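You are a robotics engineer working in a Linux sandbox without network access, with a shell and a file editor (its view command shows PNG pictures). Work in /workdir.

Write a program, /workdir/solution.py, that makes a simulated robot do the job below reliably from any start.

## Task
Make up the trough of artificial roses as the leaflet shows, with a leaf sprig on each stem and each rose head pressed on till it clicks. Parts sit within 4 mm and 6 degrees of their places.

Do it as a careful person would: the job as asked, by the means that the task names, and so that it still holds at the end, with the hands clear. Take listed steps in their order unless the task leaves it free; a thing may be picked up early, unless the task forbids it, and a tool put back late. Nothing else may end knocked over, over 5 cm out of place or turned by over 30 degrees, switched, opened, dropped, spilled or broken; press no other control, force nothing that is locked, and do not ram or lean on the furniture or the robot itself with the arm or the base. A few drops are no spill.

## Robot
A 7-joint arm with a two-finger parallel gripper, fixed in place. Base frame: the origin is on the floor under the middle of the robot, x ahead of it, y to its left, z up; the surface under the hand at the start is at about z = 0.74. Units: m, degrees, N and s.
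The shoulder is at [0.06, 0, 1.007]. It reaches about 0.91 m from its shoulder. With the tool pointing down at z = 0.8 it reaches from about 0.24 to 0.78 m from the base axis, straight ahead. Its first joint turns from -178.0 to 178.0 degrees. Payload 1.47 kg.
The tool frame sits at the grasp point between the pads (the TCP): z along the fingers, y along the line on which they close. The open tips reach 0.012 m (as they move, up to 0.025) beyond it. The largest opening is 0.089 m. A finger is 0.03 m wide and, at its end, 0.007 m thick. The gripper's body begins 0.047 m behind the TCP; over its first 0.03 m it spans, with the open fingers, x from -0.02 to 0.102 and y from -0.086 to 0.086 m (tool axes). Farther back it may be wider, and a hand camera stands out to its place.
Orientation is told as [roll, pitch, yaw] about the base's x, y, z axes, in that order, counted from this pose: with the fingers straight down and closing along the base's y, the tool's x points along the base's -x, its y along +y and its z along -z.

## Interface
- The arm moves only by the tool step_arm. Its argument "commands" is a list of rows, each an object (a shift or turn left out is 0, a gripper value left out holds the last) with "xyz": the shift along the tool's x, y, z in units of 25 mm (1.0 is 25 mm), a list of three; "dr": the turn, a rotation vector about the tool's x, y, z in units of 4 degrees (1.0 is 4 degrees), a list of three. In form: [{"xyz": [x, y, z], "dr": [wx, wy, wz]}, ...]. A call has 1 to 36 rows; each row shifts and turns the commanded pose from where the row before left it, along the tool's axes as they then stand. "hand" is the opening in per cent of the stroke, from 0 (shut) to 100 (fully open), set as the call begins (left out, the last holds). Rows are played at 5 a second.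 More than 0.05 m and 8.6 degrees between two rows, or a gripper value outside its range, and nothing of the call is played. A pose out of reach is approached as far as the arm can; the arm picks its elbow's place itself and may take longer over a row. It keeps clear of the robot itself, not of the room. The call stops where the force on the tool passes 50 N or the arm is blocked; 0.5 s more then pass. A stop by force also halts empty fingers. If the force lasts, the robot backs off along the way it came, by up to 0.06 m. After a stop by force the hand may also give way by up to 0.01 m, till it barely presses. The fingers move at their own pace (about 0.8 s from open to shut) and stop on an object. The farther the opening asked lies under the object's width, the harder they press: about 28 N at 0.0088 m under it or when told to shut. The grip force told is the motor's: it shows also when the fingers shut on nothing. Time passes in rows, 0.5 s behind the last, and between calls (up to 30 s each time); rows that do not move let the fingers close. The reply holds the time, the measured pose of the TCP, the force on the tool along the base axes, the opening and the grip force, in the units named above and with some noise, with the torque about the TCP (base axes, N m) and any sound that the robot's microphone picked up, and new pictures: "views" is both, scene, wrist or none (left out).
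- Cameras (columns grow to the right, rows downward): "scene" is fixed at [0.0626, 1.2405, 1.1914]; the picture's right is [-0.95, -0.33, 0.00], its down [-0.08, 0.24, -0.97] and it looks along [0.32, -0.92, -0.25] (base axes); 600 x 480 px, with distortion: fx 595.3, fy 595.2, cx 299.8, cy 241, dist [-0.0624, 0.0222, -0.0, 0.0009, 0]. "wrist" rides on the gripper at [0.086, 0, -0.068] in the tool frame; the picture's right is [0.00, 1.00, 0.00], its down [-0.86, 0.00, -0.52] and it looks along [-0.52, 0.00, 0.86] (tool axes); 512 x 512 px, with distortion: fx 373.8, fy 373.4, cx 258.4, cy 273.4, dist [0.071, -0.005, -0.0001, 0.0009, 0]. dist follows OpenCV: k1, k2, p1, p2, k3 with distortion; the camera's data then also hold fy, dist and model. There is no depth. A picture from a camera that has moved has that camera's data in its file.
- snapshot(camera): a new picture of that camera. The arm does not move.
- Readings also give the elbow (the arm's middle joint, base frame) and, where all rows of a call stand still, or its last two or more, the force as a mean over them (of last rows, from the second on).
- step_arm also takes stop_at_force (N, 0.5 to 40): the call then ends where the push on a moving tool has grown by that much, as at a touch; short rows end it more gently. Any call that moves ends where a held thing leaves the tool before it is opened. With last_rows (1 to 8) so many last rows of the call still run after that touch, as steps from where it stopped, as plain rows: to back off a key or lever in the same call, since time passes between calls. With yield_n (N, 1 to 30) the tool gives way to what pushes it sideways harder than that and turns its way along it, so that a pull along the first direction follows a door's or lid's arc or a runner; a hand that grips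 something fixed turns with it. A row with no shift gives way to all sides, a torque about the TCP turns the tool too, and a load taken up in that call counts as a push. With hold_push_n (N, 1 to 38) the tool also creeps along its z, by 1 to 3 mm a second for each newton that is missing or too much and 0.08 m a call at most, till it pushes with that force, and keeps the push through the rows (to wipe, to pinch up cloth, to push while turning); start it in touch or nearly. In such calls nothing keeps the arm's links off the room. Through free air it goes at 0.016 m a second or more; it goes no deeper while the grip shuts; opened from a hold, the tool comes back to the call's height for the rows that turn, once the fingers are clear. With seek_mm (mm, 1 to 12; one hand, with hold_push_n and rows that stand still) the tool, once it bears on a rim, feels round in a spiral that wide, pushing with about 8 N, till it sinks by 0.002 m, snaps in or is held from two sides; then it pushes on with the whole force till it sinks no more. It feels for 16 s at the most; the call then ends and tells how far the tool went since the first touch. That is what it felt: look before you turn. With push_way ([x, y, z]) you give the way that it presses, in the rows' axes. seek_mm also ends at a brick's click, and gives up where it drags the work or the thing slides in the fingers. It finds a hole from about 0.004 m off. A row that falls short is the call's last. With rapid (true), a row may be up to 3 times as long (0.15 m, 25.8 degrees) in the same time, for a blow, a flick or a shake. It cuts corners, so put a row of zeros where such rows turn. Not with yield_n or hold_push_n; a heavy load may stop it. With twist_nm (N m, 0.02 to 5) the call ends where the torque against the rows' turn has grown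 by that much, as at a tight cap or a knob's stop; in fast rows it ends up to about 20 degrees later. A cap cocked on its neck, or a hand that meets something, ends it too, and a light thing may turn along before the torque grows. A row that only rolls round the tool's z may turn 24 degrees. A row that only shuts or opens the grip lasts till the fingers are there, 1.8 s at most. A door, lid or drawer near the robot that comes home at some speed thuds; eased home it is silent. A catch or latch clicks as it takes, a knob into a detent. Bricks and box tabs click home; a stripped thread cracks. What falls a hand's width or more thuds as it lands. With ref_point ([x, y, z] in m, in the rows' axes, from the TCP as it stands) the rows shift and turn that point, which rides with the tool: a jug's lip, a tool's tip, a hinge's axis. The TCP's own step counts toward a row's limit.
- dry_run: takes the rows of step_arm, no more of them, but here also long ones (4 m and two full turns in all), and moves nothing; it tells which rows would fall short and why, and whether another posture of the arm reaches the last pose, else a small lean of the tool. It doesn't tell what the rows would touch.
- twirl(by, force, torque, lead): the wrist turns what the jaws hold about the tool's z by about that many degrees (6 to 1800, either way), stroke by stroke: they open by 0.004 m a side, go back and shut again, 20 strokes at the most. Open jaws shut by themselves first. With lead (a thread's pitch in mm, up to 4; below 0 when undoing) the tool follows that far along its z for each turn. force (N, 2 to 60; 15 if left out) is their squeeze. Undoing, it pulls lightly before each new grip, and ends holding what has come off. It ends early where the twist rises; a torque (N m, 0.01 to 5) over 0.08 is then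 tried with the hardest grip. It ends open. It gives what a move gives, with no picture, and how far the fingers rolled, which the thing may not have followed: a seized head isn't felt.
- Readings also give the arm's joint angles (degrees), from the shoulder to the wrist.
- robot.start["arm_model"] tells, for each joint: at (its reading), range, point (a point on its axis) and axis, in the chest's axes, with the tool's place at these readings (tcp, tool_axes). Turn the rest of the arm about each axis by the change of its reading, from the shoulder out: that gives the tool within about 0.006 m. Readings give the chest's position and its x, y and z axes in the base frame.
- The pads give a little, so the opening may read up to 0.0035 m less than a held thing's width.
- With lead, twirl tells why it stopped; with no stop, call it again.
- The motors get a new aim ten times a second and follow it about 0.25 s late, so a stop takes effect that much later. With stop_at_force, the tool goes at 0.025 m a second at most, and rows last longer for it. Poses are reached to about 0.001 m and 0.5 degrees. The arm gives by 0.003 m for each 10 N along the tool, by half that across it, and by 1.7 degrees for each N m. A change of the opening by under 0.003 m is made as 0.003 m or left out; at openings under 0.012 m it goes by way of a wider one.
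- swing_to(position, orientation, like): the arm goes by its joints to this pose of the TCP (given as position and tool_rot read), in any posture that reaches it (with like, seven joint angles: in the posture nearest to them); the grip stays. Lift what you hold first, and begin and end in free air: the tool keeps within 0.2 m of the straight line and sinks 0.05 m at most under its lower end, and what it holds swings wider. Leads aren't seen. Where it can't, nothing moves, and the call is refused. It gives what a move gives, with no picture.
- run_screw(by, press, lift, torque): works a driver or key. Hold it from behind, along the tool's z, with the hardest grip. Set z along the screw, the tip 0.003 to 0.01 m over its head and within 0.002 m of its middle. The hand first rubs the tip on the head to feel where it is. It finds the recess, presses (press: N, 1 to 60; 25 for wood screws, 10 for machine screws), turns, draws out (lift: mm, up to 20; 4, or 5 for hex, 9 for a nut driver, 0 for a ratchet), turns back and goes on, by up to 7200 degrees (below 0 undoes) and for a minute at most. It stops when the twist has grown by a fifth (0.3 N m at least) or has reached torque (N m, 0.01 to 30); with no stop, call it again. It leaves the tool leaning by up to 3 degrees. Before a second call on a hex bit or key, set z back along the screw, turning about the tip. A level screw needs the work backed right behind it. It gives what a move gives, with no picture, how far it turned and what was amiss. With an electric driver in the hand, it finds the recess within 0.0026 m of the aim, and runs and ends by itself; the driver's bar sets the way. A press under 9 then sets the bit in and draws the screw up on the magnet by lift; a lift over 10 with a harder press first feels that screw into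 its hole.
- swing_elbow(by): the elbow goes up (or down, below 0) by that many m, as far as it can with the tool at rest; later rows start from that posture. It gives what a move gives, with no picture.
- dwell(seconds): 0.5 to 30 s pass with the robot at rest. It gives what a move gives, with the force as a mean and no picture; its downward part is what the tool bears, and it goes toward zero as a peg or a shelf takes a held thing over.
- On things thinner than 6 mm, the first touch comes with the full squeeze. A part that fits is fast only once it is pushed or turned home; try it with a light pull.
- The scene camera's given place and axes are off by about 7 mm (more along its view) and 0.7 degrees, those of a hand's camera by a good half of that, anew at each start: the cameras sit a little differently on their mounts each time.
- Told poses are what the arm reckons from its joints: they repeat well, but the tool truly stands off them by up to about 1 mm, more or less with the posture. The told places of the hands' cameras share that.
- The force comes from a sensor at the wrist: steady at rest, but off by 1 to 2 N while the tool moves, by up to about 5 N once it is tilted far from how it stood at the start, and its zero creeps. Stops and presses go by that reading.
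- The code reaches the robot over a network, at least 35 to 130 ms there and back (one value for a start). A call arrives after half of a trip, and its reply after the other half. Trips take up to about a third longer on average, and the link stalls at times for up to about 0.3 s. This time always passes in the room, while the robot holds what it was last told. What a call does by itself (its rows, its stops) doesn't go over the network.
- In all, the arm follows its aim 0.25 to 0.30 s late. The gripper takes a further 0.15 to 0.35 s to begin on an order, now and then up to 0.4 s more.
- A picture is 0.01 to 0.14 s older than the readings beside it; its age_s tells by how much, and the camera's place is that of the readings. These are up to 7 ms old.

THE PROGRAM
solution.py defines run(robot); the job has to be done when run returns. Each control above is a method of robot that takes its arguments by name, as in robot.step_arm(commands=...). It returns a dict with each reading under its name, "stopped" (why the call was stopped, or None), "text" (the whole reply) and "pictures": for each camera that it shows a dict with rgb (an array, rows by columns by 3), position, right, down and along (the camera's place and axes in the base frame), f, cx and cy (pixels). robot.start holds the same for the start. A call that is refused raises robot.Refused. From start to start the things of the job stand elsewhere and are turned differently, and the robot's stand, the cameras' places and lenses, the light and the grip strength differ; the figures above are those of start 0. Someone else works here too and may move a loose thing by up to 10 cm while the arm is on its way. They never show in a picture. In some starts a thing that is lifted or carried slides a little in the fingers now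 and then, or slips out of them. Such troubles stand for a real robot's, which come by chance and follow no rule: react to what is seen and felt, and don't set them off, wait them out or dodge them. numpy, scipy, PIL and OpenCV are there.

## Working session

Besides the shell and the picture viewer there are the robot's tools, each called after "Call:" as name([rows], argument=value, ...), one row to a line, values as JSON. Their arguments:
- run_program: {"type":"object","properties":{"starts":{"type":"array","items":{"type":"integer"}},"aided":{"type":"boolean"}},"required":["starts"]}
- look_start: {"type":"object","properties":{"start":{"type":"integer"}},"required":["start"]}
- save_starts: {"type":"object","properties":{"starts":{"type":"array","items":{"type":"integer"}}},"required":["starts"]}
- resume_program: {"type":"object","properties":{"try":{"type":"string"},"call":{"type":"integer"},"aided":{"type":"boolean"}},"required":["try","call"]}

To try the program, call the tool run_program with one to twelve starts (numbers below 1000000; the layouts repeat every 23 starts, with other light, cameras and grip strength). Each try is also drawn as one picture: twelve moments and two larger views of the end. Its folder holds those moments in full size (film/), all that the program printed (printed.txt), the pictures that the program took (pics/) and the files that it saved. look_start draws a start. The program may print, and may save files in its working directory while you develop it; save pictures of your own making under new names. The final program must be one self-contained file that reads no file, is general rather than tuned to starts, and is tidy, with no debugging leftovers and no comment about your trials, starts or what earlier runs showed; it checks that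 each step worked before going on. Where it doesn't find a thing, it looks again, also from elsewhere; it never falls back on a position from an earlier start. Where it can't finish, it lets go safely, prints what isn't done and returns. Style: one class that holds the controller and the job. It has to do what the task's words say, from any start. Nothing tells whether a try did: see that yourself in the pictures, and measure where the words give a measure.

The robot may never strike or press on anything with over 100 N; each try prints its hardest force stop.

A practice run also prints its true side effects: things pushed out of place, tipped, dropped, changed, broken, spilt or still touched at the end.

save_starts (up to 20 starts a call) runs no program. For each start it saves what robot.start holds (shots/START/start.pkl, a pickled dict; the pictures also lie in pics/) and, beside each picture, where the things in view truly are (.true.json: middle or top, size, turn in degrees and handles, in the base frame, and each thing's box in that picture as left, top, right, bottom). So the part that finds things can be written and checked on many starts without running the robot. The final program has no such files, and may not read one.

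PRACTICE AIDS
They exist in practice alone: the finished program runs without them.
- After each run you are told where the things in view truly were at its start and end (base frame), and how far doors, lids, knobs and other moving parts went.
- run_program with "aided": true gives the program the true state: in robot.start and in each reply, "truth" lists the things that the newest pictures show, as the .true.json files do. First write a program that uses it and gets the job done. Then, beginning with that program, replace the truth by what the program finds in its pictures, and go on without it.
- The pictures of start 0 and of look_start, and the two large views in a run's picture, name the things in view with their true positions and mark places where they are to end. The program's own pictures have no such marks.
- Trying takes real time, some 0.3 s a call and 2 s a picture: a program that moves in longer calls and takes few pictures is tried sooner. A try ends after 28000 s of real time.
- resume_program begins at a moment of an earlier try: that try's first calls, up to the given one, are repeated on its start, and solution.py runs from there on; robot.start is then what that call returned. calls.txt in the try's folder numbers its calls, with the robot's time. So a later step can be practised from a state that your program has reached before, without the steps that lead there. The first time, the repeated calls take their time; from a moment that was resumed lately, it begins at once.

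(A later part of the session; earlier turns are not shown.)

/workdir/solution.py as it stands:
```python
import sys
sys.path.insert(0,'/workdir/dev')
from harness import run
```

```bash
cd /workdir/dev; cat src/40_trough.py src/50_fit.py src/60_scene.py src/75_look.py
```

```text
    # ---------------------------------------------------------------- the trough and the camera's mounting

    def sample(self, view, image, points):
        """The image's values where these points show, and whether they are in sight."""
        uv = self.pixels(view, points).astype(np.float32)
        count, shape = uv.size // 2, uv.shape[:-1]
        flat = np.resize(uv, (count // 256 + 1, 256, 2))
        values = self.lookup(image, flat)
        seen = cv2.remap(view.free, flat, None, cv2.INTER_NEAREST).ravel()[:count] > 0
        return values.reshape(flat.size // 2, -1)[:count].reshape(shape + image.shape[2:]), seen.reshape(shape)

    @staticmethod
    def grid(centre, half, cell):
        """A level square of points about centre; rows run along y and columns along x."""
        steps = np.arange(-round(half / cell), round(half / cell) + 1) * cell
        return centre + np.stack(np.broadcast_arrays(steps[None], steps[:, None], 0.0), -1)

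    def rings_in(self, view):
        """The pale rings that show in the foam's plane."""
        cell = 0.001
        centre = self.on_level(view, [256, 230], FOAM)
        points = self.grid(centre, 0.32, cell)
        grey, seen = self.sample(view, view.grey, points)
        light, foam = np.log(grey + 0.024), self.sample(view, view.olive, points)[0]
        r = np.hypot(*np.mgrid[-14:15, -14:15]) * cell

        def band(image, low, high):
            within = (r >= low) & (r < high)
            return cv2.filter2D(image, -1, within / within.sum())

        ring = band(light, 0.005, 0.0075)
        score = np.minimum(ring - band(light, 0.01, 0.014), 2 * (ring - band(light, 0, 0.003)))
        score *= (band(foam, 0.01, 0.014) > 0.6) & seen
        peaks = (score > 0.18) & (score == ndimage.maximum_filter(score, 21))
        return points[peaks]

    @staticmethod
    def sockets_of(trough):
        return apply(trough, [[PITCH * k, 0, 0] for k in range(-2, 3)])

    def find_trough(self, views):
        """The frame of the row of five sockets, or None."""
        rings = np.vstack([self.rings_in(view) for view in views])
        if len(rings) < 3:
            return None
        spots = np.array([(x, y, 0) for x in (-0.155, 0.155, -0.2, 0.2) for y in (-0.015, 0, 0.015)])
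        best, found = 0, None
        for a in rings[np.unique(np.round(rings / 0.01), axis=0, return_index=True)[1]]:
            for b in rings[np.abs(np.linalg.norm(rings - a, axis=1) - 2 * PITCH) < 0.008][:3]:
                for middle_socket in (a, (a + b) / 2):
                    frame = pose(axes(UP, b - a), middle_socket)
                    hits = (spatial.distance.cdist(self.sockets_of(frame), rings) < 0.008).sum(1)
                    if np.count_nonzero(hits) >= 3:
                        foam = self.share(views, "olive", apply(frame, spots)).reshape(2, -1).mean(1)
                        score = np.count_nonzero(hits) + 3 * (foam[0] - foam[1]) + 0.01 * hits.sum()
                        if score > max(best, 4.8):
                            best, found = score, frame
        return found

    def ring_centre(self, view, guess):
        """The pixel of the socket's middle, from its ring's outer edge, or None."""
        spokes = np.array([level(a) for a in range(0, 360, 10)])
        centre = np.array(guess, float)
        for reach in (0.0045, 0.003, 0.0015):
            radii = RING + np.arange(-reach, reach, 0.00025)
            points = centre + spokes[:, None] * radii[:, None]
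            inner, seen = self.sample(view, view.grey, points - 0.0008 * spokes[:, None])
            outer, also = self.sample(view, view.grey, points + 0.0008 * spokes[:, None])
            plant, _ = self.sample(view, view.plant, points)
            drop = (inner - outer) / (inner + outer + 0.03)
            good = seen.all(1) & also.all(1) & (drop.max(1) > 0.08) & (plant.max(1) < 0.5)
            if good.sum() < 22:
                return None
            edge = radii[0] + 0.00025 * self.peak(inner - outer)
            terms = np.c_[spokes[:, :2], np.ones(36)][good]
            weight = np.ones(len(terms))
            for _ in range(6):
                fit = np.linalg.lstsq(terms * weight[:, None], edge[good] * weight, rcond=None)[0]
                misfit = terms @ fit - edge[good]
                weight = 1 / np.sqrt(1 + (misfit / 0.0003) ** 2)
            centre[:2] += fit[:2]
        round_enough = np.sum(np.abs(misfit) < 0.0004) >= 20 and abs(fit[2] - RING) < 0.0008
        return self.pixels(view, centre) if round_enough else None

    @staticmethod
    def peak(rows):
        """Where each row has its top, between samples."""
        at = np.clip(rows.argmax(1), 1, rows.shape[1] - 2)
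        before, top, after = (rows[np.arange(len(rows)), at + k] for k in (-1, 0, 1))
        return at + np.clip((after - before) / np.maximum(2 * (2 * top - before - after), 1e-9), -1, 1)

    def sightings(self, views, trough):
        found = [(view, k, self.ring_centre(view, socket))
                 for view in views for k, socket in enumerate(self.sockets_of(trough))]
        return [sighting for sighting in found if sighting[2] is not None]

    def fit_trough(self, views, calibrate=False):
        """Sets the trough, and if asked how the camera sits on the hand, by the sockets' places in these views."""
        for _ in range(2):
            sightings = self.sightings(views, self.trough)
            if len(sightings) < 3:
                return False
            spreads = np.r_[0.01, 0.01, 0.1, np.repeat([0.004, 0.008] if calibrate else [], 3)]

            def misfit(x):
                sockets = self.sockets_of(nudged(self.trough, [*x[1:3], x[0], 0, 0, x[3]]))
                if calibrate:
                    self.camera_error = nudged(np.eye(4), x[4:])
                    for view in views:
                        view.frame = view.told @ self.camera_error
                pixels = [self.pixels(view, sockets[k]) - pixel for view, k, pixel in sightings]
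                return np.r_[np.ravel(pixels) / 0.4, x[1:] / spreads, (sockets[2, 2] - FOAM) / 0.0005]

            x = optimize.least_squares(misfit, np.zeros(len(spreads) + 1), loss="soft_l1", x_scale=0.001).x
            misfit(x)
            self.move_trough(nudged(self.trough, [*x[1:3], x[0], 0, 0, x[3]]))
        return True

    def move_trough(self, frame):
        for part in self.placed:
            part.frame = frame @ inverse(self.trough) @ part.frame
        self.trough = frame

    # ---------------------------------------------------------------- fitting a part's shape to pictures

    def outline(self, view, part):
        """Points on the part's outline in this view, their outward directions and their pieces' looks."""
        eye = apply(inverse(part.frame), view.frame[:3, 3])
        hulls = []
        for looks, points in part.pieces:
            if looks == "bore" and (eye - points[0]) @ UP * (points[0, 2] - part.length / 2) <= 0:
                continue
            uv = self.pixels(view, apply(part.frame, points))
            order = cv2.convexHull(uv.astype(np.float32), returnPoints=False)[:, 0]
            sides = np.roll(uv[order], -1, 0) - uv[order]
            hulls.append(Bag(looks=looks, points=points[order], uv=uv[order], lengths=np.linalg.norm(sides, axis=1),
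                             normals=unit(sides[:, ::-1] * [1, -1]), depth=np.linalg.norm(points.mean(0) - eye)))
        found = []
        for hull in hulls:
            run = np.r_[0, np.cumsum(np.minimum(hull.lengths, 2 + hull.lengths / 3))]
            at = np.linspace(0, run[-1], int(np.clip(run[-1] / 2, 8, 70)), endpoint=False)
            side = np.searchsorted(run, at, "right") - 1
            share = ((at - run[side]) / (run[side + 1] - run[side]))[:, None]
            points = apply(part.frame, hull.points[side] * (1 - share) + np.roll(hull.points, -1, 0)[side] * share)
            uv, shown = self.pixels(view, points), points[:, 2] > part.floor - 0.004
            for other in hulls:
                hides = other.looks == hull.looks or other.depth < hull.depth
                if other is not hull and hides and "bore" not in (hull.looks, other.looks):
                    shown &= np.max(uv @ other.normals.T - np.sum(other.uv * other.normals, 1), 1) > 1
            found.append((points[shown], hull.normals[side][shown], np.full(shown.sum(), hull.looks)))
        return [np.concatenate(column) for column in zip(*found)]

    def edges(self, view, part, reach):
        """For each outline point in sight: the point, its direction, the edge across it and that edge's worth."""
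        points, normals, looks = self.outline(view, part)
        uv = self.pixels(view, points)
        inside = np.all((uv > 2) & (uv < np.array(view.free.shape[::-1]) - 3), 1)
        inside[inside] = view.free[tuple(uv[inside, ::-1].round().astype(int).T)] > 0
        if inside.sum() < 6:
            return None
        points, normals, looks, uv = points[inside], normals[inside], looks[inside], uv[inside]
        scale = view.lens[0, 0] / np.linalg.norm(points.mean(0) - view.frame[:3, 3])
        span = int(np.clip(reach * scale, 2, 30)) + 1
        margin = int(np.clip(0.008 * scale, 6, 24))
        steps = np.arange(-span - 7, span + margin + 2)
        across = (uv[:, None] + normals[:, None] * steps[:, None]).astype(np.float32)
        along = lambda image: self.lookup(image, across)
        ahead = lambda rows, by: np.roll(rows, -by, 1)
        colour = along(view.rgb) * self.balance
        grey = ndimage.uniform_filter1d(colour.mean(2), 7, axis=1)
        change = ahead(colour, 1) - ahead(colour, -1)
        brighter = change.mean(2)
        contrast = np.sqrt(brighter ** 2 + 4 * change.var(2)) / (grey + 0.047)
        strength = contrast / (contrast + 0.15)
        fits = np.where(brighter > 0, 1.0, 0.0)
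        for name in set(looks) - {"bore"}:
            own = along(getattr(view, name))
            beyond = ahead(own, 2)
            if name == "pale":
                # Pale petals are no other colour than the table; their outline is the last strong edge.
                beyond = np.max([ahead(strength, by) for by in range(4, margin + 1)], 0) / (strength + 0.01)
            within = np.maximum(ahead(own, -2), ahead(own, -3))
            fits[looks == name] = (within * np.maximum(1 - 0.8 * beyond, 0))[looks == name]
        crest = (contrast >= ahead(contrast, 1)) & (contrast >= ahead(contrast, -1)) & (along(view.free) > 0)
        worth = strength * fits * crest * (np.abs(steps) <= span)
        best, rows = np.argmax(worth * np.exp(-0.7 * (steps / span) ** 2), 1).clip(1), np.arange(len(uv))
        offset = steps[best] - 1 + self.peak(contrast[rows[:, None], best[:, None] + [-1, 0, 1]])
        return Bag(view=view, points=points, normals=normals, uv=uv + normals * offset[:, None], offset=offset,
                   scale=scale, worth=np.clip(worth[rows, best] / 0.15 - 0.5, 0, 1))

    def fit(self, part, views, spread, pivot=None, reaches=(0.008, 0.005, 0.003, 0.002, 0.0012, 0.0012)):
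        """Moves the part's frame onto its edges in the views; spread (m, rad) tells how freely, along the pivot's axes.

        Returns the share of the outline that the better views bear out, and sets part.evidence.
        """
        pivot = pose(part.frame[:3, :3], middle(part)) if pivot is None else pivot
        own, twist, spread = inverse(pivot) @ part.frame, np.zeros(6), np.array(spread, float)
        for reach in reaches:
            found = [edges for edges in (self.edges(view, part, reach) for view in views) if edges]
            if not found:
                break
            rows, misses, weights, limits = [], [], [], []
            here = nudged(pivot, twist)
            for edges in found:
                arms = edges.points - here[:3, 3]
                moves = [np.broadcast_to(axis, arms.shape) for axis in here[:3, :3].T]
                moves += [np.cross(axis, arms) for axis in here[:3, :3].T]
                shifts = self.pixels(edges.view, edges.points + 1e-4 * np.array(moves))
                shifts -= self.pixels(edges.view, edges.points)
                rows.append(np.sum(shifts * edges.normals, 2).T / 1e-4)
                misses.append(edges.offset)
                weights.append(edges.worth / (1 + (0.0006 * edges.scale) ** 2) / 3)
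                limits.append(np.full(len(arms), 0.5 + reach * edges.scale / 3))
            rows, misses, weights, limits = map(np.concatenate, (rows, misses, weights, limits))
            step = np.zeros(6)
            for _ in range(4):
                weight = weights / (1 + ((misses - rows @ step) / limits) ** 2)
                step = np.linalg.solve(rows.T * weight @ rows + np.diag(spread ** -2),
                                       rows.T * weight @ misses - twist / spread ** 2)
            twist += step
            part.frame = nudged(pivot, twist) @ own
        borne = [edges.worth * (np.abs(edges.offset) < 1 + 0.0007 * edges.scale) for edges in found]
        part.evidence = sum(np.sum(hits - 0.4) for hits in borne)
        shares = sorted((hits.sum() / max(len(hits), 25) for hits in borne), reverse=True)
        return float(np.mean(shares[:(len(shares) + 1) // 2])) if shares else 0.0

    # ---------------------------------------------------------------- the table and what stands on it

    def stereo(self, a, b, cell=0.0015):
        """The surface points that two views from the same height agree on, levelled by the table top."""
        eye, base = a.frame[:3, 3], (b.frame[:3, 3] - a.frame[:3, 3]) * [1, 1, 0]
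        length, height = np.linalg.norm(base), eye[2] - TABLE
        lowest = -int(length * 0.8 / (height + 0.8) / cell)
        count = (int(length * 0.28 / (height - 0.28) / cell) - lowest) // 16 * 16 + 16
        plane = apply(pose(axes(UP, base), eye + base / 2 - UP * height), self.grid(np.zeros(3), 0.36, cell))
        pictures, seen = [], []
        for view in (a, b):
            picture, free = self.sample(view, cv2.GaussianBlur(view.rgb, (0, 0), 0.7), plane)
            picture = np.uint8(255 * np.sqrt(picture))
            pictures.append(cv2.copyMakeBorder(picture, 0, 0, lowest + count, -lowest, cv2.BORDER_CONSTANT))
            seen.append(free)
        matcher = cv2.StereoSGBM_create(lowest, count, 5, P1=600, P2=4000, disp12MaxDiff=1, preFilterCap=31,
                                        uniquenessRatio=12, speckleWindowSize=60, speckleRange=2,
                                        mode=cv2.STEREO_SGBM_MODE_SGBM_3WAY)
        size = len(plane)
        shift = matcher.compute(*pictures)[:, lowest + count:lowest + count + size] / 16
        column = np.arange(size) - shift
        good = (shift >= lowest) & seen[0] & (column >= 0) & (column < size)
        good &= np.take_along_axis(seen[1], np.clip(column, 0, size - 1).astype(int), 1)
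        plane, shift = plane[good], shift[good] * cell
        terms, table = np.c_[(plane - eye)[:, :2], np.ones(len(plane))], np.zeros(3)
        for thickness in (0.02, 0.01, 0.006, 0.004, 0.003):
            flat = np.abs(shift - terms @ table) < thickness * length / height
            if flat.sum() > 3000:
                table = np.linalg.lstsq(terms[flat], shift[flat], rcond=None)[0]
        shift -= terms @ table
        return plane + (eye - plane) * (shift / (length + shift))[:, None]

    @staticmethod
    def cells(points, cell):
        """A number for each little cube that holds any of these points; the next cube up has the next number."""
        return np.unique((np.round(points / cell).astype(np.int64) + 2048) @ [1 << 24, 1 << 12, 1])

    @staticmethod
    def centres(cells, cell):
        return (((cells[:, None] >> [24, 12, 0]) & 4095) - 2048) * cell

    def surfaces(self, views, cell=0.004):
        """The points of the table top and of all above it that several pairs of views agree on."""
        found = []
        for k, a in enumerate(views):
            for b in views[:k]:
                if 0.05 < gap(a.frame, b.frame)[0] < 0.155 and abs(a.frame[2, 3] - b.frame[2, 3]) < 0.01:
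                    points = self.stereo(a, b)
                    found.append(self.cells(points[points[:, 2] > TABLE - 0.01], cell))
        cells, votes = np.unique(np.concatenate(found), return_counts=True)
        stacked = votes * (np.diff(cells, prepend=0) == 1)
        near = votes + np.roll(stacked, -1) + np.roll(votes, 1) * (stacked > 0)
        return self.centres(cells[(votes >= 2) & (near >= 4)], cell)

    def carve(self, views, looks, cell=0.002):
        """The points above the table that have these looks in most views, and in which share of the views."""
        found = []
        for view in views:
            pixels = np.argwhere((getattr(view, looks) > 127) & (view.free > 0))[:, ::-1]
            if len(pixels):
                heights = np.arange(TABLE + 0.004, TABLE + 0.2, 2 * cell)
                found.append(self.cells(self.on_level(view, pixels, heights[:, None, None]).reshape(-1, 3), cell))
        cells, votes = np.unique(np.concatenate(found + [np.zeros(0, np.int64)]), return_counts=True)
        points = self.centres(cells[votes >= 3], cell)
        return points, self.share(views, looks, points)

    def share(self, views, looks, points):
        """How far each point has these looks, as a mean over the views in which the trough does not hide it."""
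        total, count = np.zeros(len(points)), np.full(len(points), 0.3)
        for view in views if len(points) else ():
            values, seen = self.sample(view, getattr(view, looks), points)
            if self.trough is not None:
                ray = view.frame[:3, 3] - points
                at_rim = points + ray * (RIM - points[:, 2:]) / ray[:, 2:]
                seen &= ~self.over_trough(at_rim) | (points[:, 2] > FOAM - 0.001)
            total, count = total + values * seen, count + seen
        return total / count

    def over_trough(self, points, slack=0.0):
        return np.all(np.abs(apply(inverse(self.trough), points)[..., :2]) < TROUGH_HALF + slack, -1)

    def leaflets(self, cloud):
        """The leaning cards, of which the cloud holds only the lower part, in full; and the rest of the cloud."""
        cards = [np.zeros((0, 3))]
        for _ in range(3):
            high = cloud[(cloud[:, 2] > TABLE + 0.03) & ~self.over_trough(cloud, 0.01)]
            best = (0, None, None)
            for facing in np.arange(0, 360, 1.5):
                frame = axes(turn(level(facing), CARD_LEAN) @ UP, level(facing))
                layers = np.bincount(np.int64((high @ frame[:, 2] + 3) / 0.003), minlength=3)
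                counts = np.convolve(layers, np.ones(3), "same")
                best = max(best, (counts.max(), frame, (counts.argmax() + 0.5) * 0.003 - 3), key=lambda entry: entry[0])
            if not best[0]:
                break
            card = pose(best[1], best[1][:, 2] * best[2])
            local = apply(inverse(card), high)
            on_card = np.abs(local[:, 2]) < 0.006
            along = np.sort(local[on_card & (high[:, 2] > TABLE + 0.06), 0])
            along = max(np.split(along, np.flatnonzero(np.diff(along) > 0.03) + 1), key=len)
            if len(along) < 250:
                break
            local = apply(inverse(card), cloud)
            bare = local[(cloud[:, 2] < TABLE + 0.005) & (local[:, 2] < -0.01) & (local[:, 2] > -0.06), 0]
            unseen = max(0, CARD_WIDTH - np.ptp(along))
            before, after = (np.sort(np.r_[beyond[beyond > 0], np.full(21, unseen)])[20]
                             for beyond in (along[0] - bare, bare - along[-1]))
            xs = np.arange(along[0] - before - 0.005, along[-1] + after + 0.01, 0.006)
            ys = (TABLE - card[2, 3]) / card[2, 1] + np.arange(0, CARD_HEIGHT, 0.006)
            cards.append(apply(card, [(x, y, 0) for x in xs for y in ys]))
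            cloud = cloud[(local[:, 2] > 0.012) | (local[:, 0] < xs[0]) | (local[:, 0] > xs[-1])]
        return np.vstack(cards), cloud

    # ---------------------------------------------------------------- looking about

    def look_from(self, targets):
        """Views from those of these tool frames that can be reached."""
        views = []
        for target in targets:
            distance, degrees = gap(self.aim, target)
            if degrees < 40 and self.nearby(target):
                pace = 0.025 if self.held else 0.04
                if self.play(between(self.aim, target, int(max(distance / pace, degrees / 7)) + 1)):
                    continue
            else:
                q, reached = self.solve(target)
                if not reached[0] or self.clearance(q, self.width, self.held)[0] < 0.012:
                    continue
                self.travel(target)
            views.append(self.look())
        return views

    def overhead(self, azimuth, radius):
        """The tool's frame that has the camera look straight down from there; near the robot it is turned sideways."""
        eye = (self.shoulder + radius * level(azimuth)) * [1, 1, 0] + UP * 1.2
        return self.eye_pose(eye, eye - UP, level(azimuth + 90 * (radius < 0.47)))

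    def look_at_trough(self):
        """Views of the trough from above."""
        self.watch()
        places = self.sockets_of(self.trough)[::2] - self.shoulder
        radii = np.clip(np.linalg.norm(places[:, :2], axis=1) + [[0.0], [-0.11]], [[0.44], [0.36]], [[0.74], [0.63]])
        stations = sorted(zip(radii.flat, [bearing(place) for place in places] * 2), reverse=True)
        return self.look_from([self.overhead(azimuth, radius) for radius, azimuth in stations])

    def follow_trough(self, views, calibrate=False):
        """Sets where the trough stands now, though it may have been moved."""
        found = self.find_trough(views)
        if found is not None:
            self.move_trough(found @ pose(turn(UP, 180 * (found[:3, 0] @ self.trough[:3, 0] < 0))))
        if not self.fit_trough(views, calibrate):
            raise RuntimeError("the trough is out of sight")

    def seek_trough(self):
        """Looks for the trough, beginning where the room's camera shows green and pink things."""
        room = self.view_of(self.robot.snapshot(camera="scene")["pictures"]["scene"])
        coloured = np.vstack([np.argwhere(room.pale < 128)[:, ::-1], [0, 0]])
        spots = self.on_level(room, coloured, TABLE + 0.03) - self.shoulder
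        spots = spots[np.linalg.norm(spots[:, :2], axis=1) < 0.9]
        first = bearing(np.median(spots, 0) if len(spots) else self.tool[:3, 3] - self.shoulder)
        views = []
        for aside in (0, 20, -20, -45, 45, 70, -70):
            azimuth = np.clip(first + aside, -WIDEST_BEARING, WIDEST_BEARING)
            views += self.look_from([self.overhead(azimuth, radius) for radius in (0.52, 0.62)])
            self.set_balance(views)
            self.trough = self.find_trough(views)
            if self.trough is not None:
                return views
        raise RuntimeError("the trough is nowhere to be seen")

    def survey(self):
        """Looks the whole work place over from above, from other places each time."""
        self.watch()
        self.grip(0.07)
        first = self.table is None
        extra = self.seek_trough() if first else []
        centre = bearing(self.trough[:3, 3] - self.shoulder)
        asides, radii = SURVEYS[self.surveys % 2]
        self.surveys += 1
        views = self.look_from([self.overhead(centre + aside, radius) for k, radius in enumerate(radii[::-1])
                                for aside in asides[::(-1) ** k] if abs(centre + aside) < WIDEST_BEARING])
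        if first:
            above = (self.shoulder + 0.52 * level(centre)) * [1, 1, 0] + UP * 1.08
            extra += self.look_from([pose(axes(-UP, level(centre + yaw)), above) for yaw in range(-150, 151, 60)])
            self.set_balance(views + extra)
        self.follow_trough(views + extra, calibrate=first)
        return views

    def look_around(self, point):
        """Views of the point from here and from three places close by, with the tool turned as it is."""
        home, views = self.aim, [self.look()]
        eye = views[0].frame
        distance = max(0.165, apply(inverse(eye), point)[2] + 0.015)
        for across, down in ((-0.045, -0.015), (0, -0.06), (0.045, -0.015)):
            for back, up in ((0, 0), (0, 0.03), (0.04, 0), (0.04, 0.05), (0, 0.08), (0.07, 0.09)):
                target = shifted(home, point - apply(eye, [across, down, distance + back]) + UP * up)
                if self.nearby(target):
                    self.line(target)
                    views.append(self.look())
                    break
        return views

    def return_to(self, target):
        if self.nearby(target):
            self.line(target)
        else:
            self.travel(target, self.q)
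```

```bash
cd /workdir/dev; cp -r src src_v7; cp rose.py rose_v7.py; cp rose.py ../solution.py; cd ..; python3 -c "import solution; print('ok')"; awk 'length>120' solution.py | wc -l; grep -n -i -E 'open\(|pickle|imwrite|truth|start [0-9]|trial|TODO|debug' solution.py; python3 -m pyflakes solution.py 2>&1 | head; ls runs/029_start80 | grep -v -E '^(o|s)[0-9]{4}'
```

```text
ok
0
python3.13: No module named pyflakes
calls.txt
film
film.png
log.txt
pics
printed.txt
solution.py
```

Call:
run_program(starts=[88,89,90,91,92,93,94,95])

```text
start 88: the program ran to its end; ended at 929 s after 806 calls; force stops 0; side effects: none; picture: runs/030_start88/film.png
truly, at the start (base frame, m): white flower trough middle [0.542, 0.063, 0.777], turned -90.0 degrees; short stem middle [0.465, 0.283, 0.814], turned -94.0 degrees; leaf sprig middle [0.444, -0.055, 0.75], turned 129.0 degrees; medium stem middle [0.525, 0.279, 0.826], turned -94.0 degrees; leaf sprig middle [0.39, -0.255, 0.75], turned 115.0 degrees; long stem middle [0.646, 0.272, 0.839], turned -94.0 degrees; leaf sprig middle [0.452, 0.064, 0.75], turned 90.0 degrees; medium stem middle [0.585, 0.276, 0.826], turned -94.0 degrees; leaf sprig middle [0.508, -0.268, 0.75], turned -15.0 degrees; short stem middle [0.404, 0.288, 0.813], turned -94.0 degrees; leaf sprig middle [0.344, -0.124, 0.75], turned 18.0 degrees; white rose head middle [0.639, 0.168, 0.762], turned 123.0 degrees; pink rose head middle [0.329, 0.4, 0.762], turned 55.0 degrees; purple rose head middle [0.418, 0.155, 0.762], turned -125.0 degrees; pink rose head middle [0.727, 0.35, 0.762], turned -129.0 degrees; white rose head middle [0.44, 0.384, 0.776], turned 164.0 degrees
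truly, at the end (base frame, m): white flower trough middle [0.542, 0.063, 0.777], turned -90.0 degrees; short stem middle [0.541, 0.202, 0.841], turned -110.0 degrees; leaf sprig middle [0.541, 0.063, 0.911], turned 1.0 degrees; medium stem middle [0.541, 0.132, 0.854], turned -109.0 degrees; leaf sprig middle [0.54, 0.202, 0.861], turned -179.0 degrees; long stem middle [0.542, 0.062, 0.866], turned -108.0 degrees; leaf sprig middle [0.543, -0.007, 0.886], turned -180.0 degrees; medium stem middle [0.542, -0.007, 0.854], turned -124.0 degrees; leaf sprig middle [0.541, 0.133, 0.886], turned 0.0 degrees; short stem middle [0.542, -0.076, 0.842], turned -140.0 degrees; leaf sprig middle [0.542, -0.076, 0.861], turned 0.0 degrees; white rose head middle [0.541, 0.202, 0.919], turned 138.0 degrees; pink rose head middle [0.541, 0.132, 0.944], turned 10.0 degrees; purple rose head middle [0.541, 0.063, 0.969], turned -140.0 degrees; pink rose head middle [0.542, -0.007, 0.944], turned -159.0 degrees; white rose head middle [0.541, -0.075, 0.919], turned 104.0 degrees
the trough is made up

start 89: the program ran to its end; ended at 873 s after 756 calls; force stops 0; side effects: none; picture: runs/030_start89/film.png
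truly, at the start (base frame, m): white flower trough middle [0.587, 0.137, 0.777], turned -93.0 degrees; short stem middle [0.489, 0.393, 0.814], turned -91.0 degrees; leaf sprig middle [0.464, 0.112, 0.75], turned 129.0 degrees; medium stem middle [0.549, 0.392, 0.826], turned -91.0 degrees; leaf sprig middle [0.547, -0.147, 0.75], turned 161.0 degrees; long stem middle [0.669, 0.39, 0.839], turned -91.0 degrees; leaf sprig middle [0.42, 0.014, 0.75], turned 132.0 degrees; medium stem middle [0.609, 0.391, 0.826], turned -91.0 degrees; leaf sprig middle [0.708, 0.197, 0.75], turned -153.0 degrees; short stem middle [0.427, 0.395, 0.813], turned -91.0 degrees; leaf sprig middle [0.797, -0.102, 0.75], turned 92.0 degrees; white rose head middle [0.487, 0.232, 0.762], turned 39.0 degrees; pink rose head middle [0.385, 0.474, 0.762], turned -139.0 degrees; purple rose head middle [0.413, 0.21, 0.762], turned -146.0 degrees; pink rose head middle [0.691, 0.315, 0.762], turned 14.0 degrees; white rose head middle [0.432, 0.315, 0.762], turned 119.0 degrees
truly, at the end (base frame, m): white flower trough middle [0.587, 0.137, 0.777], turned -93.0 degrees; short stem middle [0.594, 0.277, 0.841], turned -109.0 degrees; leaf sprig middle [0.583, 0.067, 0.886], turned 178.0 degrees; medium stem middle [0.59, 0.207, 0.854], turned -120.0 degrees; leaf sprig middle [0.59, 0.207, 0.886], turned 178.0 degrees; long stem middle [0.587, 0.137, 0.866], turned -109.0 degrees; leaf sprig middle [0.58, -0.003, 0.861], turned 178.0 degrees; medium stem middle [0.583, 0.067, 0.854], turned -123.0 degrees; leaf sprig middle [0.593, 0.277, 0.861], turned 177.0 degrees; short stem middle [0.58, -0.003, 0.841], turned -138.0 degrees; leaf sprig middle [0.587, 0.136, 0.911], turned 176.0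 degrees; white rose head middle [0.594, 0.276, 0.919], turned -3.0 degrees; pink rose head middle [0.583, 0.067, 0.944], turned 173.0 degrees; purple rose head middle [0.587, 0.136, 0.969], turned -164.0 degrees; pink rose head middle [0.59, 0.207, 0.944], turned 11.0 degrees; white rose head middle [0.58, -0.003, 0.919], turned 72.0 degrees
the trough is made up

start 90: the program ran to its end; ended at 1035 s after 840 calls; force stops 0; side effects: none; picture: runs/030_start90/film.png
truly, at the start (base frame, m): white flower trough middle [0.379, 0.421, 0.777], turned -40.0 degrees; short stem middle [0.156, 0.487, 0.814], turned -45.0 degrees; leaf sprig middle [0.294, 0.239, 0.75], turned 110.0 degrees; medium stem middle [0.199, 0.529, 0.826], turned -45.0 degrees; leaf sprig middle [0.222, 0.341, 0.75], turned 63.0 degrees; long stem middle [0.284, 0.614, 0.839], turned -45.0 degrees; leaf sprig middle [0.369, 0.092, 0.751], turned -86.0 degrees; medium stem middle [0.241, 0.572, 0.826], turned -45.0 degrees; leaf sprig middle [0.503, 0.07, 0.75], turned -126.0 degrees; short stem middle [0.112, 0.444, 0.813], turned -45.0 degrees; leaf sprig middle [0.631, 0.311, 0.75], turned -73.0 degrees; white rose head middle [0.317, 0.346, 0.762], turned -135.0 degrees; pink rose head middle [0.082, 0.539, 0.776], turned -176.0 degrees; purple rose head middle [0.255, 0.696, 0.776], turned 167.0 degrees; pink rose head middle [0.174, 0.616, 0.776], turned 167.0 degrees; white rose head middle [0.181, 0.426, 0.762], turned 78.0 degrees
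truly, at the end (base frame, m): white flower trough middle [0.379, 0.421, 0.777], turned -40.0 degrees; short stem middle [0.272, 0.511, 0.841], turned -56.0 degrees; leaf sprig middle [0.325, 0.466, 0.886], turned 52.0 degrees; medium stem middle [0.326, 0.466, 0.854], turned -55.0 degrees; leaf sprig middle [0.271, 0.511, 0.861], turned 50.0 degrees; long stem middle [0.379, 0.421, 0.866], turned -56.0 degrees; leaf sprig middle [0.378, 0.421, 0.911], turned -130.0 degrees; medium stem middle [0.433, 0.376, 0.854], turned -70.0 degrees; leaf sprig middle [0.486, 0.331, 0.861], turned -129.0 degrees; short stem middle [0.486, 0.33, 0.841], turned -85.0 degrees; leaf sprig middle [0.432, 0.376, 0.886], turned -129.0 degrees; white rose head middle [0.486, 0.33, 0.919], turned 155.0 degrees; pink rose head middle [0.326, 0.466, 0.944], turned 160.0 degrees; purple rose head middle [0.379, 0.421, 0.969], turned 141.0 degrees; pink rose head middle [0.433, 0.376, 0.944], turned 127.0 degrees; white rose head middle [0.272, 0.511, 0.919], turned 68.0 degrees
the trough is made up

start 91: the program ran to its end; ended at 1130 s after 959 calls; force stops 0; side effects: none; picture: runs/030_start91/film.png
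truly, at the start (base frame, m): white flower trough middle [0.416, 0.437, 0.777], turned -45.0 degrees; short stem middle [0.199, 0.533, 0.814], turned -43.0 degrees; leaf sprig middle [0.587, 0.194, 0.754], turned -28.0 degrees; medium stem middle [0.24, 0.577, 0.826], turned -43.0 degrees; leaf sprig middle [0.442, 0.267, 0.75], turned 88.0 degrees; long stem middle [0.323, 0.665, 0.839], turned -43.0 degrees; leaf sprig middle [0.354, 0.312, 0.75], turned 82.0 degrees; medium stem middle [0.281, 0.621, 0.826], turned -43.0 degrees; leaf sprig middle [0.532, 0.081, 0.75], turned 55.0 degrees; short stem middle [0.156, 0.489, 0.813], turned -43.0 degrees; leaf sprig middle [0.479, 0.52, 0.75], turned -5.0 degrees; white rose head middle [0.319, 0.762, 0.762], turned 174.0 degrees; pink rose head middle [0.162, 0.405, 0.762], turned 151.0 degrees; purple rose head middle [0.17, 0.61, 0.776], turned -162.0 degrees; pink rose head middle [0.385, 0.6, 0.762], turned -76.0 degrees; white rose head middle [0.291, 0.418, 0.762], turned -72.0 degrees
truly, at the end (base frame, m): white flower trough middle [0.416, 0.437, 0.777], turned -45.0 degrees; short stem middle [0.317, 0.536, 0.841], turned -57.0 degrees; leaf sprig middle [0.367, 0.487, 0.886], turned 46.0 degrees; medium stem middle [0.366, 0.486, 0.854], turned -56.0 degrees; leaf sprig middle [0.466, 0.387, 0.886], turned -134.0 degrees; long stem middle [0.416, 0.437, 0.866], turned -45.0 degrees; leaf sprig middle [0.318, 0.536, 0.861], turned 45.0 degrees; medium stem middle [0.465, 0.387, 0.854], turned -72.0 degrees; leaf sprig middle [0.515, 0.338, 0.861], turned 45.0 degrees; short stem middle [0.515, 0.338, 0.841], turned -88.0 degrees; leaf sprig middle [0.416, 0.436, 0.911], turned 45.0 degrees; white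 rose head middle [0.515, 0.338, 0.919], turned 159.0 degrees; pink rose head middle [0.367, 0.486, 0.944], turned 150.0 degrees; purple rose head middle [0.416, 0.436, 0.969], turned -179.0 degrees; pink rose head middle [0.466, 0.387, 0.944], turned -90.0 degrees; white rose head middle [0.317, 0.536, 0.919], turned -102.0 degrees
setback: the leaf sprig has moved away from the fingers
the trough is made up

start 92: the program ran to its end; ended at 1122 s after 912 calls; force stops 0; side effects: none; picture: runs/030_start92/film.png
truly, at the start (base frame, m): white flower trough middle [0.558, 0.047, 0.777], turned -88.0 degrees; short stem middle [0.479, 0.288, 0.814], turned -87.0 degrees; leaf sprig middle [0.473, -0.054, 0.75], turned -87.0 degrees; medium stem middle [0.539, 0.291, 0.826], turned -87.0 degrees; leaf sprig middle [0.383, -0.044, 0.75], turned -45.0 degrees; long stem middle [0.66, 0.298, 0.839], turned -87.0 degrees; leaf sprig middle [0.361, -0.127, 0.75], turned 16.0 degrees; medium stem middle [0.599, 0.295, 0.826], turned -87.0 degrees; leaf sprig middle [0.395, -0.253, 0.75], turned -142.0 degrees; short stem middle [0.418, 0.285, 0.813], turned -87.0 degrees; leaf sprig middle [0.662, 0.028, 0.75], turned 151.0 degrees; white rose head middle [0.379, 0.088, 0.762], turned 45.0 degrees; pink rose head middle [0.344, 0.17, 0.762], turned -109.0 degrees; purple rose head middle [0.699, 0.395, 0.762], turned -5.0 degrees; pink rose head middle [0.473, 0.166, 0.762], turned -176.0 degrees; white rose head middle [0.335, 0.394, 0.762], turned 80.0 degrees
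truly, at the end (base frame, m): white flower trough middle [0.558, 0.047, 0.777], turned -88.0 degrees; short stem middle [0.562, -0.093, 0.841], turned -129.0 degrees; leaf sprig middle [0.559, 0.047, 0.911], turned 3.0 degrees; medium stem middle [0.56, -0.023, 0.854], turned -115.0 degrees; leaf sprig middle [0.553, 0.187, 0.861], turned 2.0 degrees; long stem middle [0.559, 0.047, 0.866], turned -99.0 degrees; leaf sprig middle [0.562, -0.093, 0.861], turned 2.0 degrees; medium stem middle [0.556, 0.117, 0.854], turned -100.0 degrees; leaf sprig middle [0.56, -0.023, 0.886], turned -178.0 degrees; short stem middle [0.554, 0.187, 0.841], turned -100.0 degrees; leaf sprig middle [0.556, 0.118, 0.886], turned -179.0 degrees; white rose head middle [0.562, -0.093, 0.919], turned 18.0 degrees; pink rose head middle [0.56, -0.023, 0.944], turned -137.0 degrees; purple rose head middle [0.559, 0.046, 0.969], turned -33.0 degrees; pink rose head middle [0.556, 0.117, 0.944], turned 110.0 degrees; white rose head middle [0.554, 0.187, 0.919], turned 37.0 degrees
the trough is made up

start 93: the program ran to its end; ended at 1193 s after 991 calls; force stops 0; side effects: none; picture: runs/030_start93/film.png
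truly, at the start (base frame, m): white flower trough middle [0.356, 0.382, 0.777], turned -152.0 degrees; short stem middle [0.085, 0.558, 0.814], turned -45.0 degrees; leaf sprig middle [0.402, 0.15, 0.754], turned 144.0 degrees; medium stem middle [0.128, 0.6, 0.826], turned -45.0 degrees; leaf sprig middle [0.414, 0.229, 0.764], turned -45.0 degrees; long stem middle [0.214, 0.685, 0.839], turned -45.0 degrees; leaf sprig middle [0.479, 0.24, 0.756], turned -36.0 degrees; medium stem middle [0.171, 0.643, 0.826], turned -45.0 degrees; leaf sprig middle [0.359, 0.105, 0.75], turned -47.0 degrees; short stem middle [0.041, 0.515, 0.813], turned -45.0 degrees; leaf sprig middle [0.515, 0.33, 0.764], turned 161.0 degrees; white rose head middle [-0.059, 0.514, 0.762], turned -66.0 degrees; pink rose head middle [0.161, 0.487, 0.762], turned -85.0 degrees; purple rose head middle [0.1, 0.402, 0.762], turned -136.0 degrees; pink rose head middle [0.229, 0.788, 0.762], turned -71.0 degrees; white rose head middle [0.258, 0.644, 0.762], turned -141.0 degrees
truly, at the end (base frame, m): white flower trough middle [0.356, 0.382, 0.777], turned -152.0 degrees; short stem middle [0.232, 0.316, 0.841], turned -75.0 degrees; leaf sprig middle [0.479, 0.448, 0.861], turned -61.0 degrees; medium stem middle [0.294, 0.349, 0.854], turned -76.0 degrees; leaf sprig middle [0.357, 0.382, 0.911], turned -63.0 degrees; long stem middle [0.356, 0.382, 0.866], turned -61.0 degrees; leaf sprig middle [0.418, 0.415, 0.886], turned -62.0 degrees; medium stem middle [0.417, 0.415, 0.854], turned -76.0 degrees; leaf sprig middle [0.232, 0.316, 0.861], turned -60.0 degrees; short stem middle [0.479, 0.448, 0.841], turned -94.0 degrees; leaf sprig middle [0.294, 0.349, 0.886], turned -60.0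 degrees; white rose head middle [0.479, 0.448, 0.919], turned -129.0 degrees; pink rose head middle [0.418, 0.415, 0.944], turned -118.0 degrees; purple rose head middle [0.357, 0.382, 0.969], turned -167.0 degrees; pink rose head middle [0.294, 0.349, 0.944], turned -100.0 degrees; white rose head middle [0.232, 0.316, 0.919], turned -157.0 degrees
the trough is made up

start 94: the program ran to its end; ended at 1167 s after 867 calls; force stops 0; side effects: none; picture: runs/030_start94/film.png
truly, at the start (base frame, m): white flower trough middle [0.546, 0.351, 0.777], turned -57.0 degrees; short stem middle [0.298, 0.416, 0.814], turned -45.0 degrees; leaf sprig middle [0.43, 0.191, 0.75], turned -44.0 degrees; medium stem middle [0.34, 0.459, 0.826], turned -45.0 degrees; leaf sprig middle [0.61, 0.07, 0.764], turned -51.0 degrees; long stem middle [0.426, 0.544, 0.839], turned -45.0 degrees; leaf sprig middle [0.699, 0.077, 0.752], turned -86.0 degrees; medium stem middle [0.383, 0.501, 0.826], turned -45.0 degrees; leaf sprig middle [0.541, 0.078, 0.754], turned -55.0 degrees; short stem middle [0.253, 0.373, 0.813], turned -45.0 degrees; leaf sprig middle [0.572, -0.026, 0.75], turned -108.0 degrees; white rose head middle [0.313, 0.337, 0.762], turned -11.0 degrees; pink rose head middle [0.171, 0.411, 0.776], turned -3.0 degrees; purple rose head middle [0.212, 0.454, 0.776], turned 37.0 degrees; pink rose head middle [0.387, 0.654, 0.762], turned 156.0 degrees; white rose head middle [0.44, 0.663, 0.762], turned 41.0 degrees
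truly, at the end (base frame, m): white flower trough middle [0.546, 0.351, 0.777], turned -57.0 degrees; short stem middle [0.47, 0.469, 0.841], turned -57.0 degrees; leaf sprig middle [0.471, 0.468, 0.861], turned 34.0 degrees; medium stem middle [0.508, 0.41, 0.854], turned -57.0 degrees; leaf sprig middle [0.583, 0.292, 0.886], turned -148.0 degrees; long stem middle [0.546, 0.351, 0.866], turned -72.0 degrees; leaf sprig middle [0.546, 0.351, 0.911], turned 33.0 degrees; medium stem middle [0.584, 0.292, 0.854], turned -72.0 degrees; leaf sprig middle [0.509, 0.41, 0.886], turned 34.0 degrees; short stem middle [0.622, 0.233, 0.841], turned -87.0 degrees; leaf sprig middle [0.622, 0.233, 0.861], turned -147.0 degrees; white rose head middle [0.471, 0.469, 0.919], turned -24.0 degrees; pink rose head middle [0.509, 0.41, 0.944], turned -30.0 degrees; purple rose head middle [0.546, 0.351, 0.969], turned -7.0 degrees; pink rose head middle [0.584, 0.292, 0.944], turned -90.0 degrees; white rose head middle [0.622, 0.233, 0.919], turned -1.0 degrees
the trough is made up

start 95: the program ran to its end; ended at 919 s after 781 calls; force stops 0; side effects: none; picture: runs/030_start95/film.png
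truly, at the start (base frame, m): white flower trough middle [0.5, 0.182, 0.777], turned 150.0 degrees; short stem middle [0.372, 0.35, 0.814], turned -44.0 degrees; leaf sprig middle [0.625, 0.001, 0.754], turned 27.0 degrees; medium stem middle [0.414, 0.393, 0.826], turned -44.0 degrees; leaf sprig middle [0.821, 0.008, 0.75], turned -2.0 degrees; long stem middle [0.497, 0.48, 0.839], turned -44.0 degrees; leaf sprig middle [0.751, 0.145, 0.763], turned 124.0 degrees; medium stem middle [0.455, 0.437, 0.826], turned -44.0 degrees; leaf sprig middle [0.728, 0.287, 0.75], turned 145.0 degrees; short stem middle [0.329, 0.306, 0.813], turned -44.0 degrees; leaf sprig middle [0.643, 0.22, 0.75], turned 136.0 degrees; white rose head middle [0.574, 0.283, 0.762], turned 106.0 degrees; pink rose head middle [0.202, 0.346, 0.762], turned 175.0 degrees; purple rose head middle [0.414, 0.501, 0.776], turned 62.0 degrees; pink rose head middle [0.621, 0.383, 0.762], turned -11.0 degrees; white rose head middle [0.493, 0.585, 0.762], turned -3.0 degrees
truly, at the end (base frame, m): white flower trough middle [0.5, 0.182, 0.777], turned 150.0 degrees; short stem middle [0.379, 0.252, 0.841], turned -59.0 degrees; leaf sprig middle [0.439, 0.217, 0.886], turned 61.0 degrees; medium stem middle [0.44, 0.217, 0.854], turned -58.0 degrees; leaf sprig middle [0.501, 0.182, 0.911], turned 61.0 degrees; long stem middle [0.501, 0.182, 0.866], turned -73.0 degrees; leaf sprig middle [0.62, 0.111, 0.861], turned 61.0 degrees; medium stem middle [0.56, 0.146, 0.854], turned -73.0 degrees; leaf sprig middle [0.561, 0.147, 0.886], turned -119.0 degrees; short stem middle [0.621, 0.111, 0.841], turned -74.0 degrees; leaf sprig middle [0.379, 0.252, 0.861], turned 61.0 degrees; white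 rose head middle [0.379, 0.252, 0.919], turned 120.0 degrees; pink rose head middle [0.44, 0.217, 0.944], turned 144.0 degrees; purple rose head middle [0.501, 0.181, 0.969], turned 31.0 degrees; pink rose head middle [0.561, 0.146, 0.944], turned -25.0 degrees; white rose head middle [0.621, 0.111, 0.919], turned -48.0 degrees
the trough is made up
```

```bash
cd /workdir/dev; cat > chk.py <<'E'
"""stdin: start tx ty yaw | stems x y z ... | sprigs x y z yaw ... | heads (w p u p w) x y z ...   (mm, deg)"""
import sys,numpy as np
for l in sys.stdin:
    if not l.strip(): continue
    a,st,sp,hd=[np.array(p.split(),float) for p in l.split('|')]
    u=np.array([np.cos(np.radians(a[3])),np.sin(np.radians(a[3]))]); S=a[1:3]+70*np.arange(-2,3)[:,None]*u; out=[]
    for name,P,z0,dz,want in (('stem',st.reshape(5,3),841,12.5,[0,1,2,1,0]),('sprig',sp.reshape(5,4),861,25,None),('head',hd.reshape(5,3),919,25,[0,1,2,1,0])):
        k=np.linalg.norm(P[:,None,:2]-S,axis=2).argmin(1); r=2-abs(k-2)
        e=np.linalg.norm(np.c_[P[:,:2]-S[k],P[:,2]-z0-dz*r],axis=1).max()
        ok=sorted(k)==[0,1,2,3,4] and (want is None or list(r)==want)
        out.append(f"{name} {e:.1f}mm{'' if ok else ' WRONG ORDER'}"+(f" {np.abs((P[:,3]-a[3])%180-90).max():.0f}deg" if name=='sprig' else ''))
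    print(int(a[0]),*out,sep='  ')
E
python3 chk.py <<'E'
88 542 63 -90|541 202 841 541 132 854 542 62 866 542 -7 854 542 -76 842|541 63 911 1 540 202 861 -179 543 -7 886 -180 541 133 886 0 542 -76 861 0|541 202 919 541 132 944 541 63 969 542 -7 944 541 -75 919
89 587 137 -93|594 277 841 590 207 854 587 137 866 583 67 854 580 -3 841|583 67 886 178 590 207 886 178 580 -3 861 178 593 277 861 177 587 136 911 176|594 276 919 583 67 944 587 136 969 590 207 944 580 -3 919
90 379 421 -40|272 511 841 326 466 854 379 421 866 433 376 854 486 330 841|325 466 886 52 271 511 861 50 378 421 911 -130 486 331 861 -129 432 376 886 -129|486 330 919 326 466 944 379 421 969 433 376 944 272 511 919
91 416 437 -45|317 536 841 366 486 854 416 437 866 465 387 854 515 338 841|367 487 886 46 466 387 886 -134 318 536 861 45 515 338 861 45 416 436 911 45|515 338 919 367 486 944 416 436 969 466 387 944 317 536 919
92 558 47 -88|562 -93 841 560 -23 854 559 47 866 556 117 854 554 187 841|559 47 911 3 553 187 861 2 562 -93 861 2 560 -23 886 -178 556 118 886 -179|562 -93 919 560 -23 944 559 46 969 556 117 944 554 187 919
93 356 382 -152|232 316 841 294 349 854 356 382 866 417 415 854 479 448 841|479 448 861 -61 357 382 911 -63 418 415 886 -62 232 316 861 -60 294 349 886 -60|479 448 919 418 415 944 357 382 969 294 349 944 232 316 919
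94 546 351 -57|470 469 841 508 410 854 546 351 866 584 292 854 622 233 841|471 468 861 34 583 292 886 -148 546 351 911 33 509 410 886 34 622 233 861 -147|471 469 919 509 410 944 546 351 969 584 292 944 622 233 919
95 500 182 150|379 252 841 440 217 854 501 182 866 560 146 854 621 111 841|439 217 886 61 501 182 911 61 620 111 861 61 561 147 886 -119 379 252 861 61|379 252 919 440 217 944 501 181 969 561 146 944 621 111 919
E
for s in 88 89 90 91 92 93 94 95; do echo -n "$s snaps: "; grep -c -i -E 'snap\b|click' ../runs/030_start$s/calls.txt; done; grep -i -m3 -E 'heard|snap[^s]' ../runs/030_start88/calls.txt | cut -c1-200
```

```text
88  stem 1.5mm  sprig 2.2mm 1deg  head 2.2mm
89  stem 0.8mm  sprig 1.3mm 1deg  head 1.0mm
90  stem 1.0mm  sprig 1.0mm 2deg  head 1.0mm
91  stem 0.9mm  sprig 1.0mm 1deg  head 1.0mm
92  stem 1.0mm  sprig 1.1mm 1deg  head 1.4mm
93  stem 1.0mm  sprig 1.0mm 2deg  head 1.0mm
94  stem 0.6mm  sprig 1.3mm 1deg  head 1.4mm
95  stem 1.3mm  sprig 1.6mm 1deg  head 1.4mm
88 snaps: 0
89 snaps: 0
90 snaps: 0
91 snaps: 0
92 snaps: 0
93 snaps: 0
94 snaps: 0
95 snaps: 0
```

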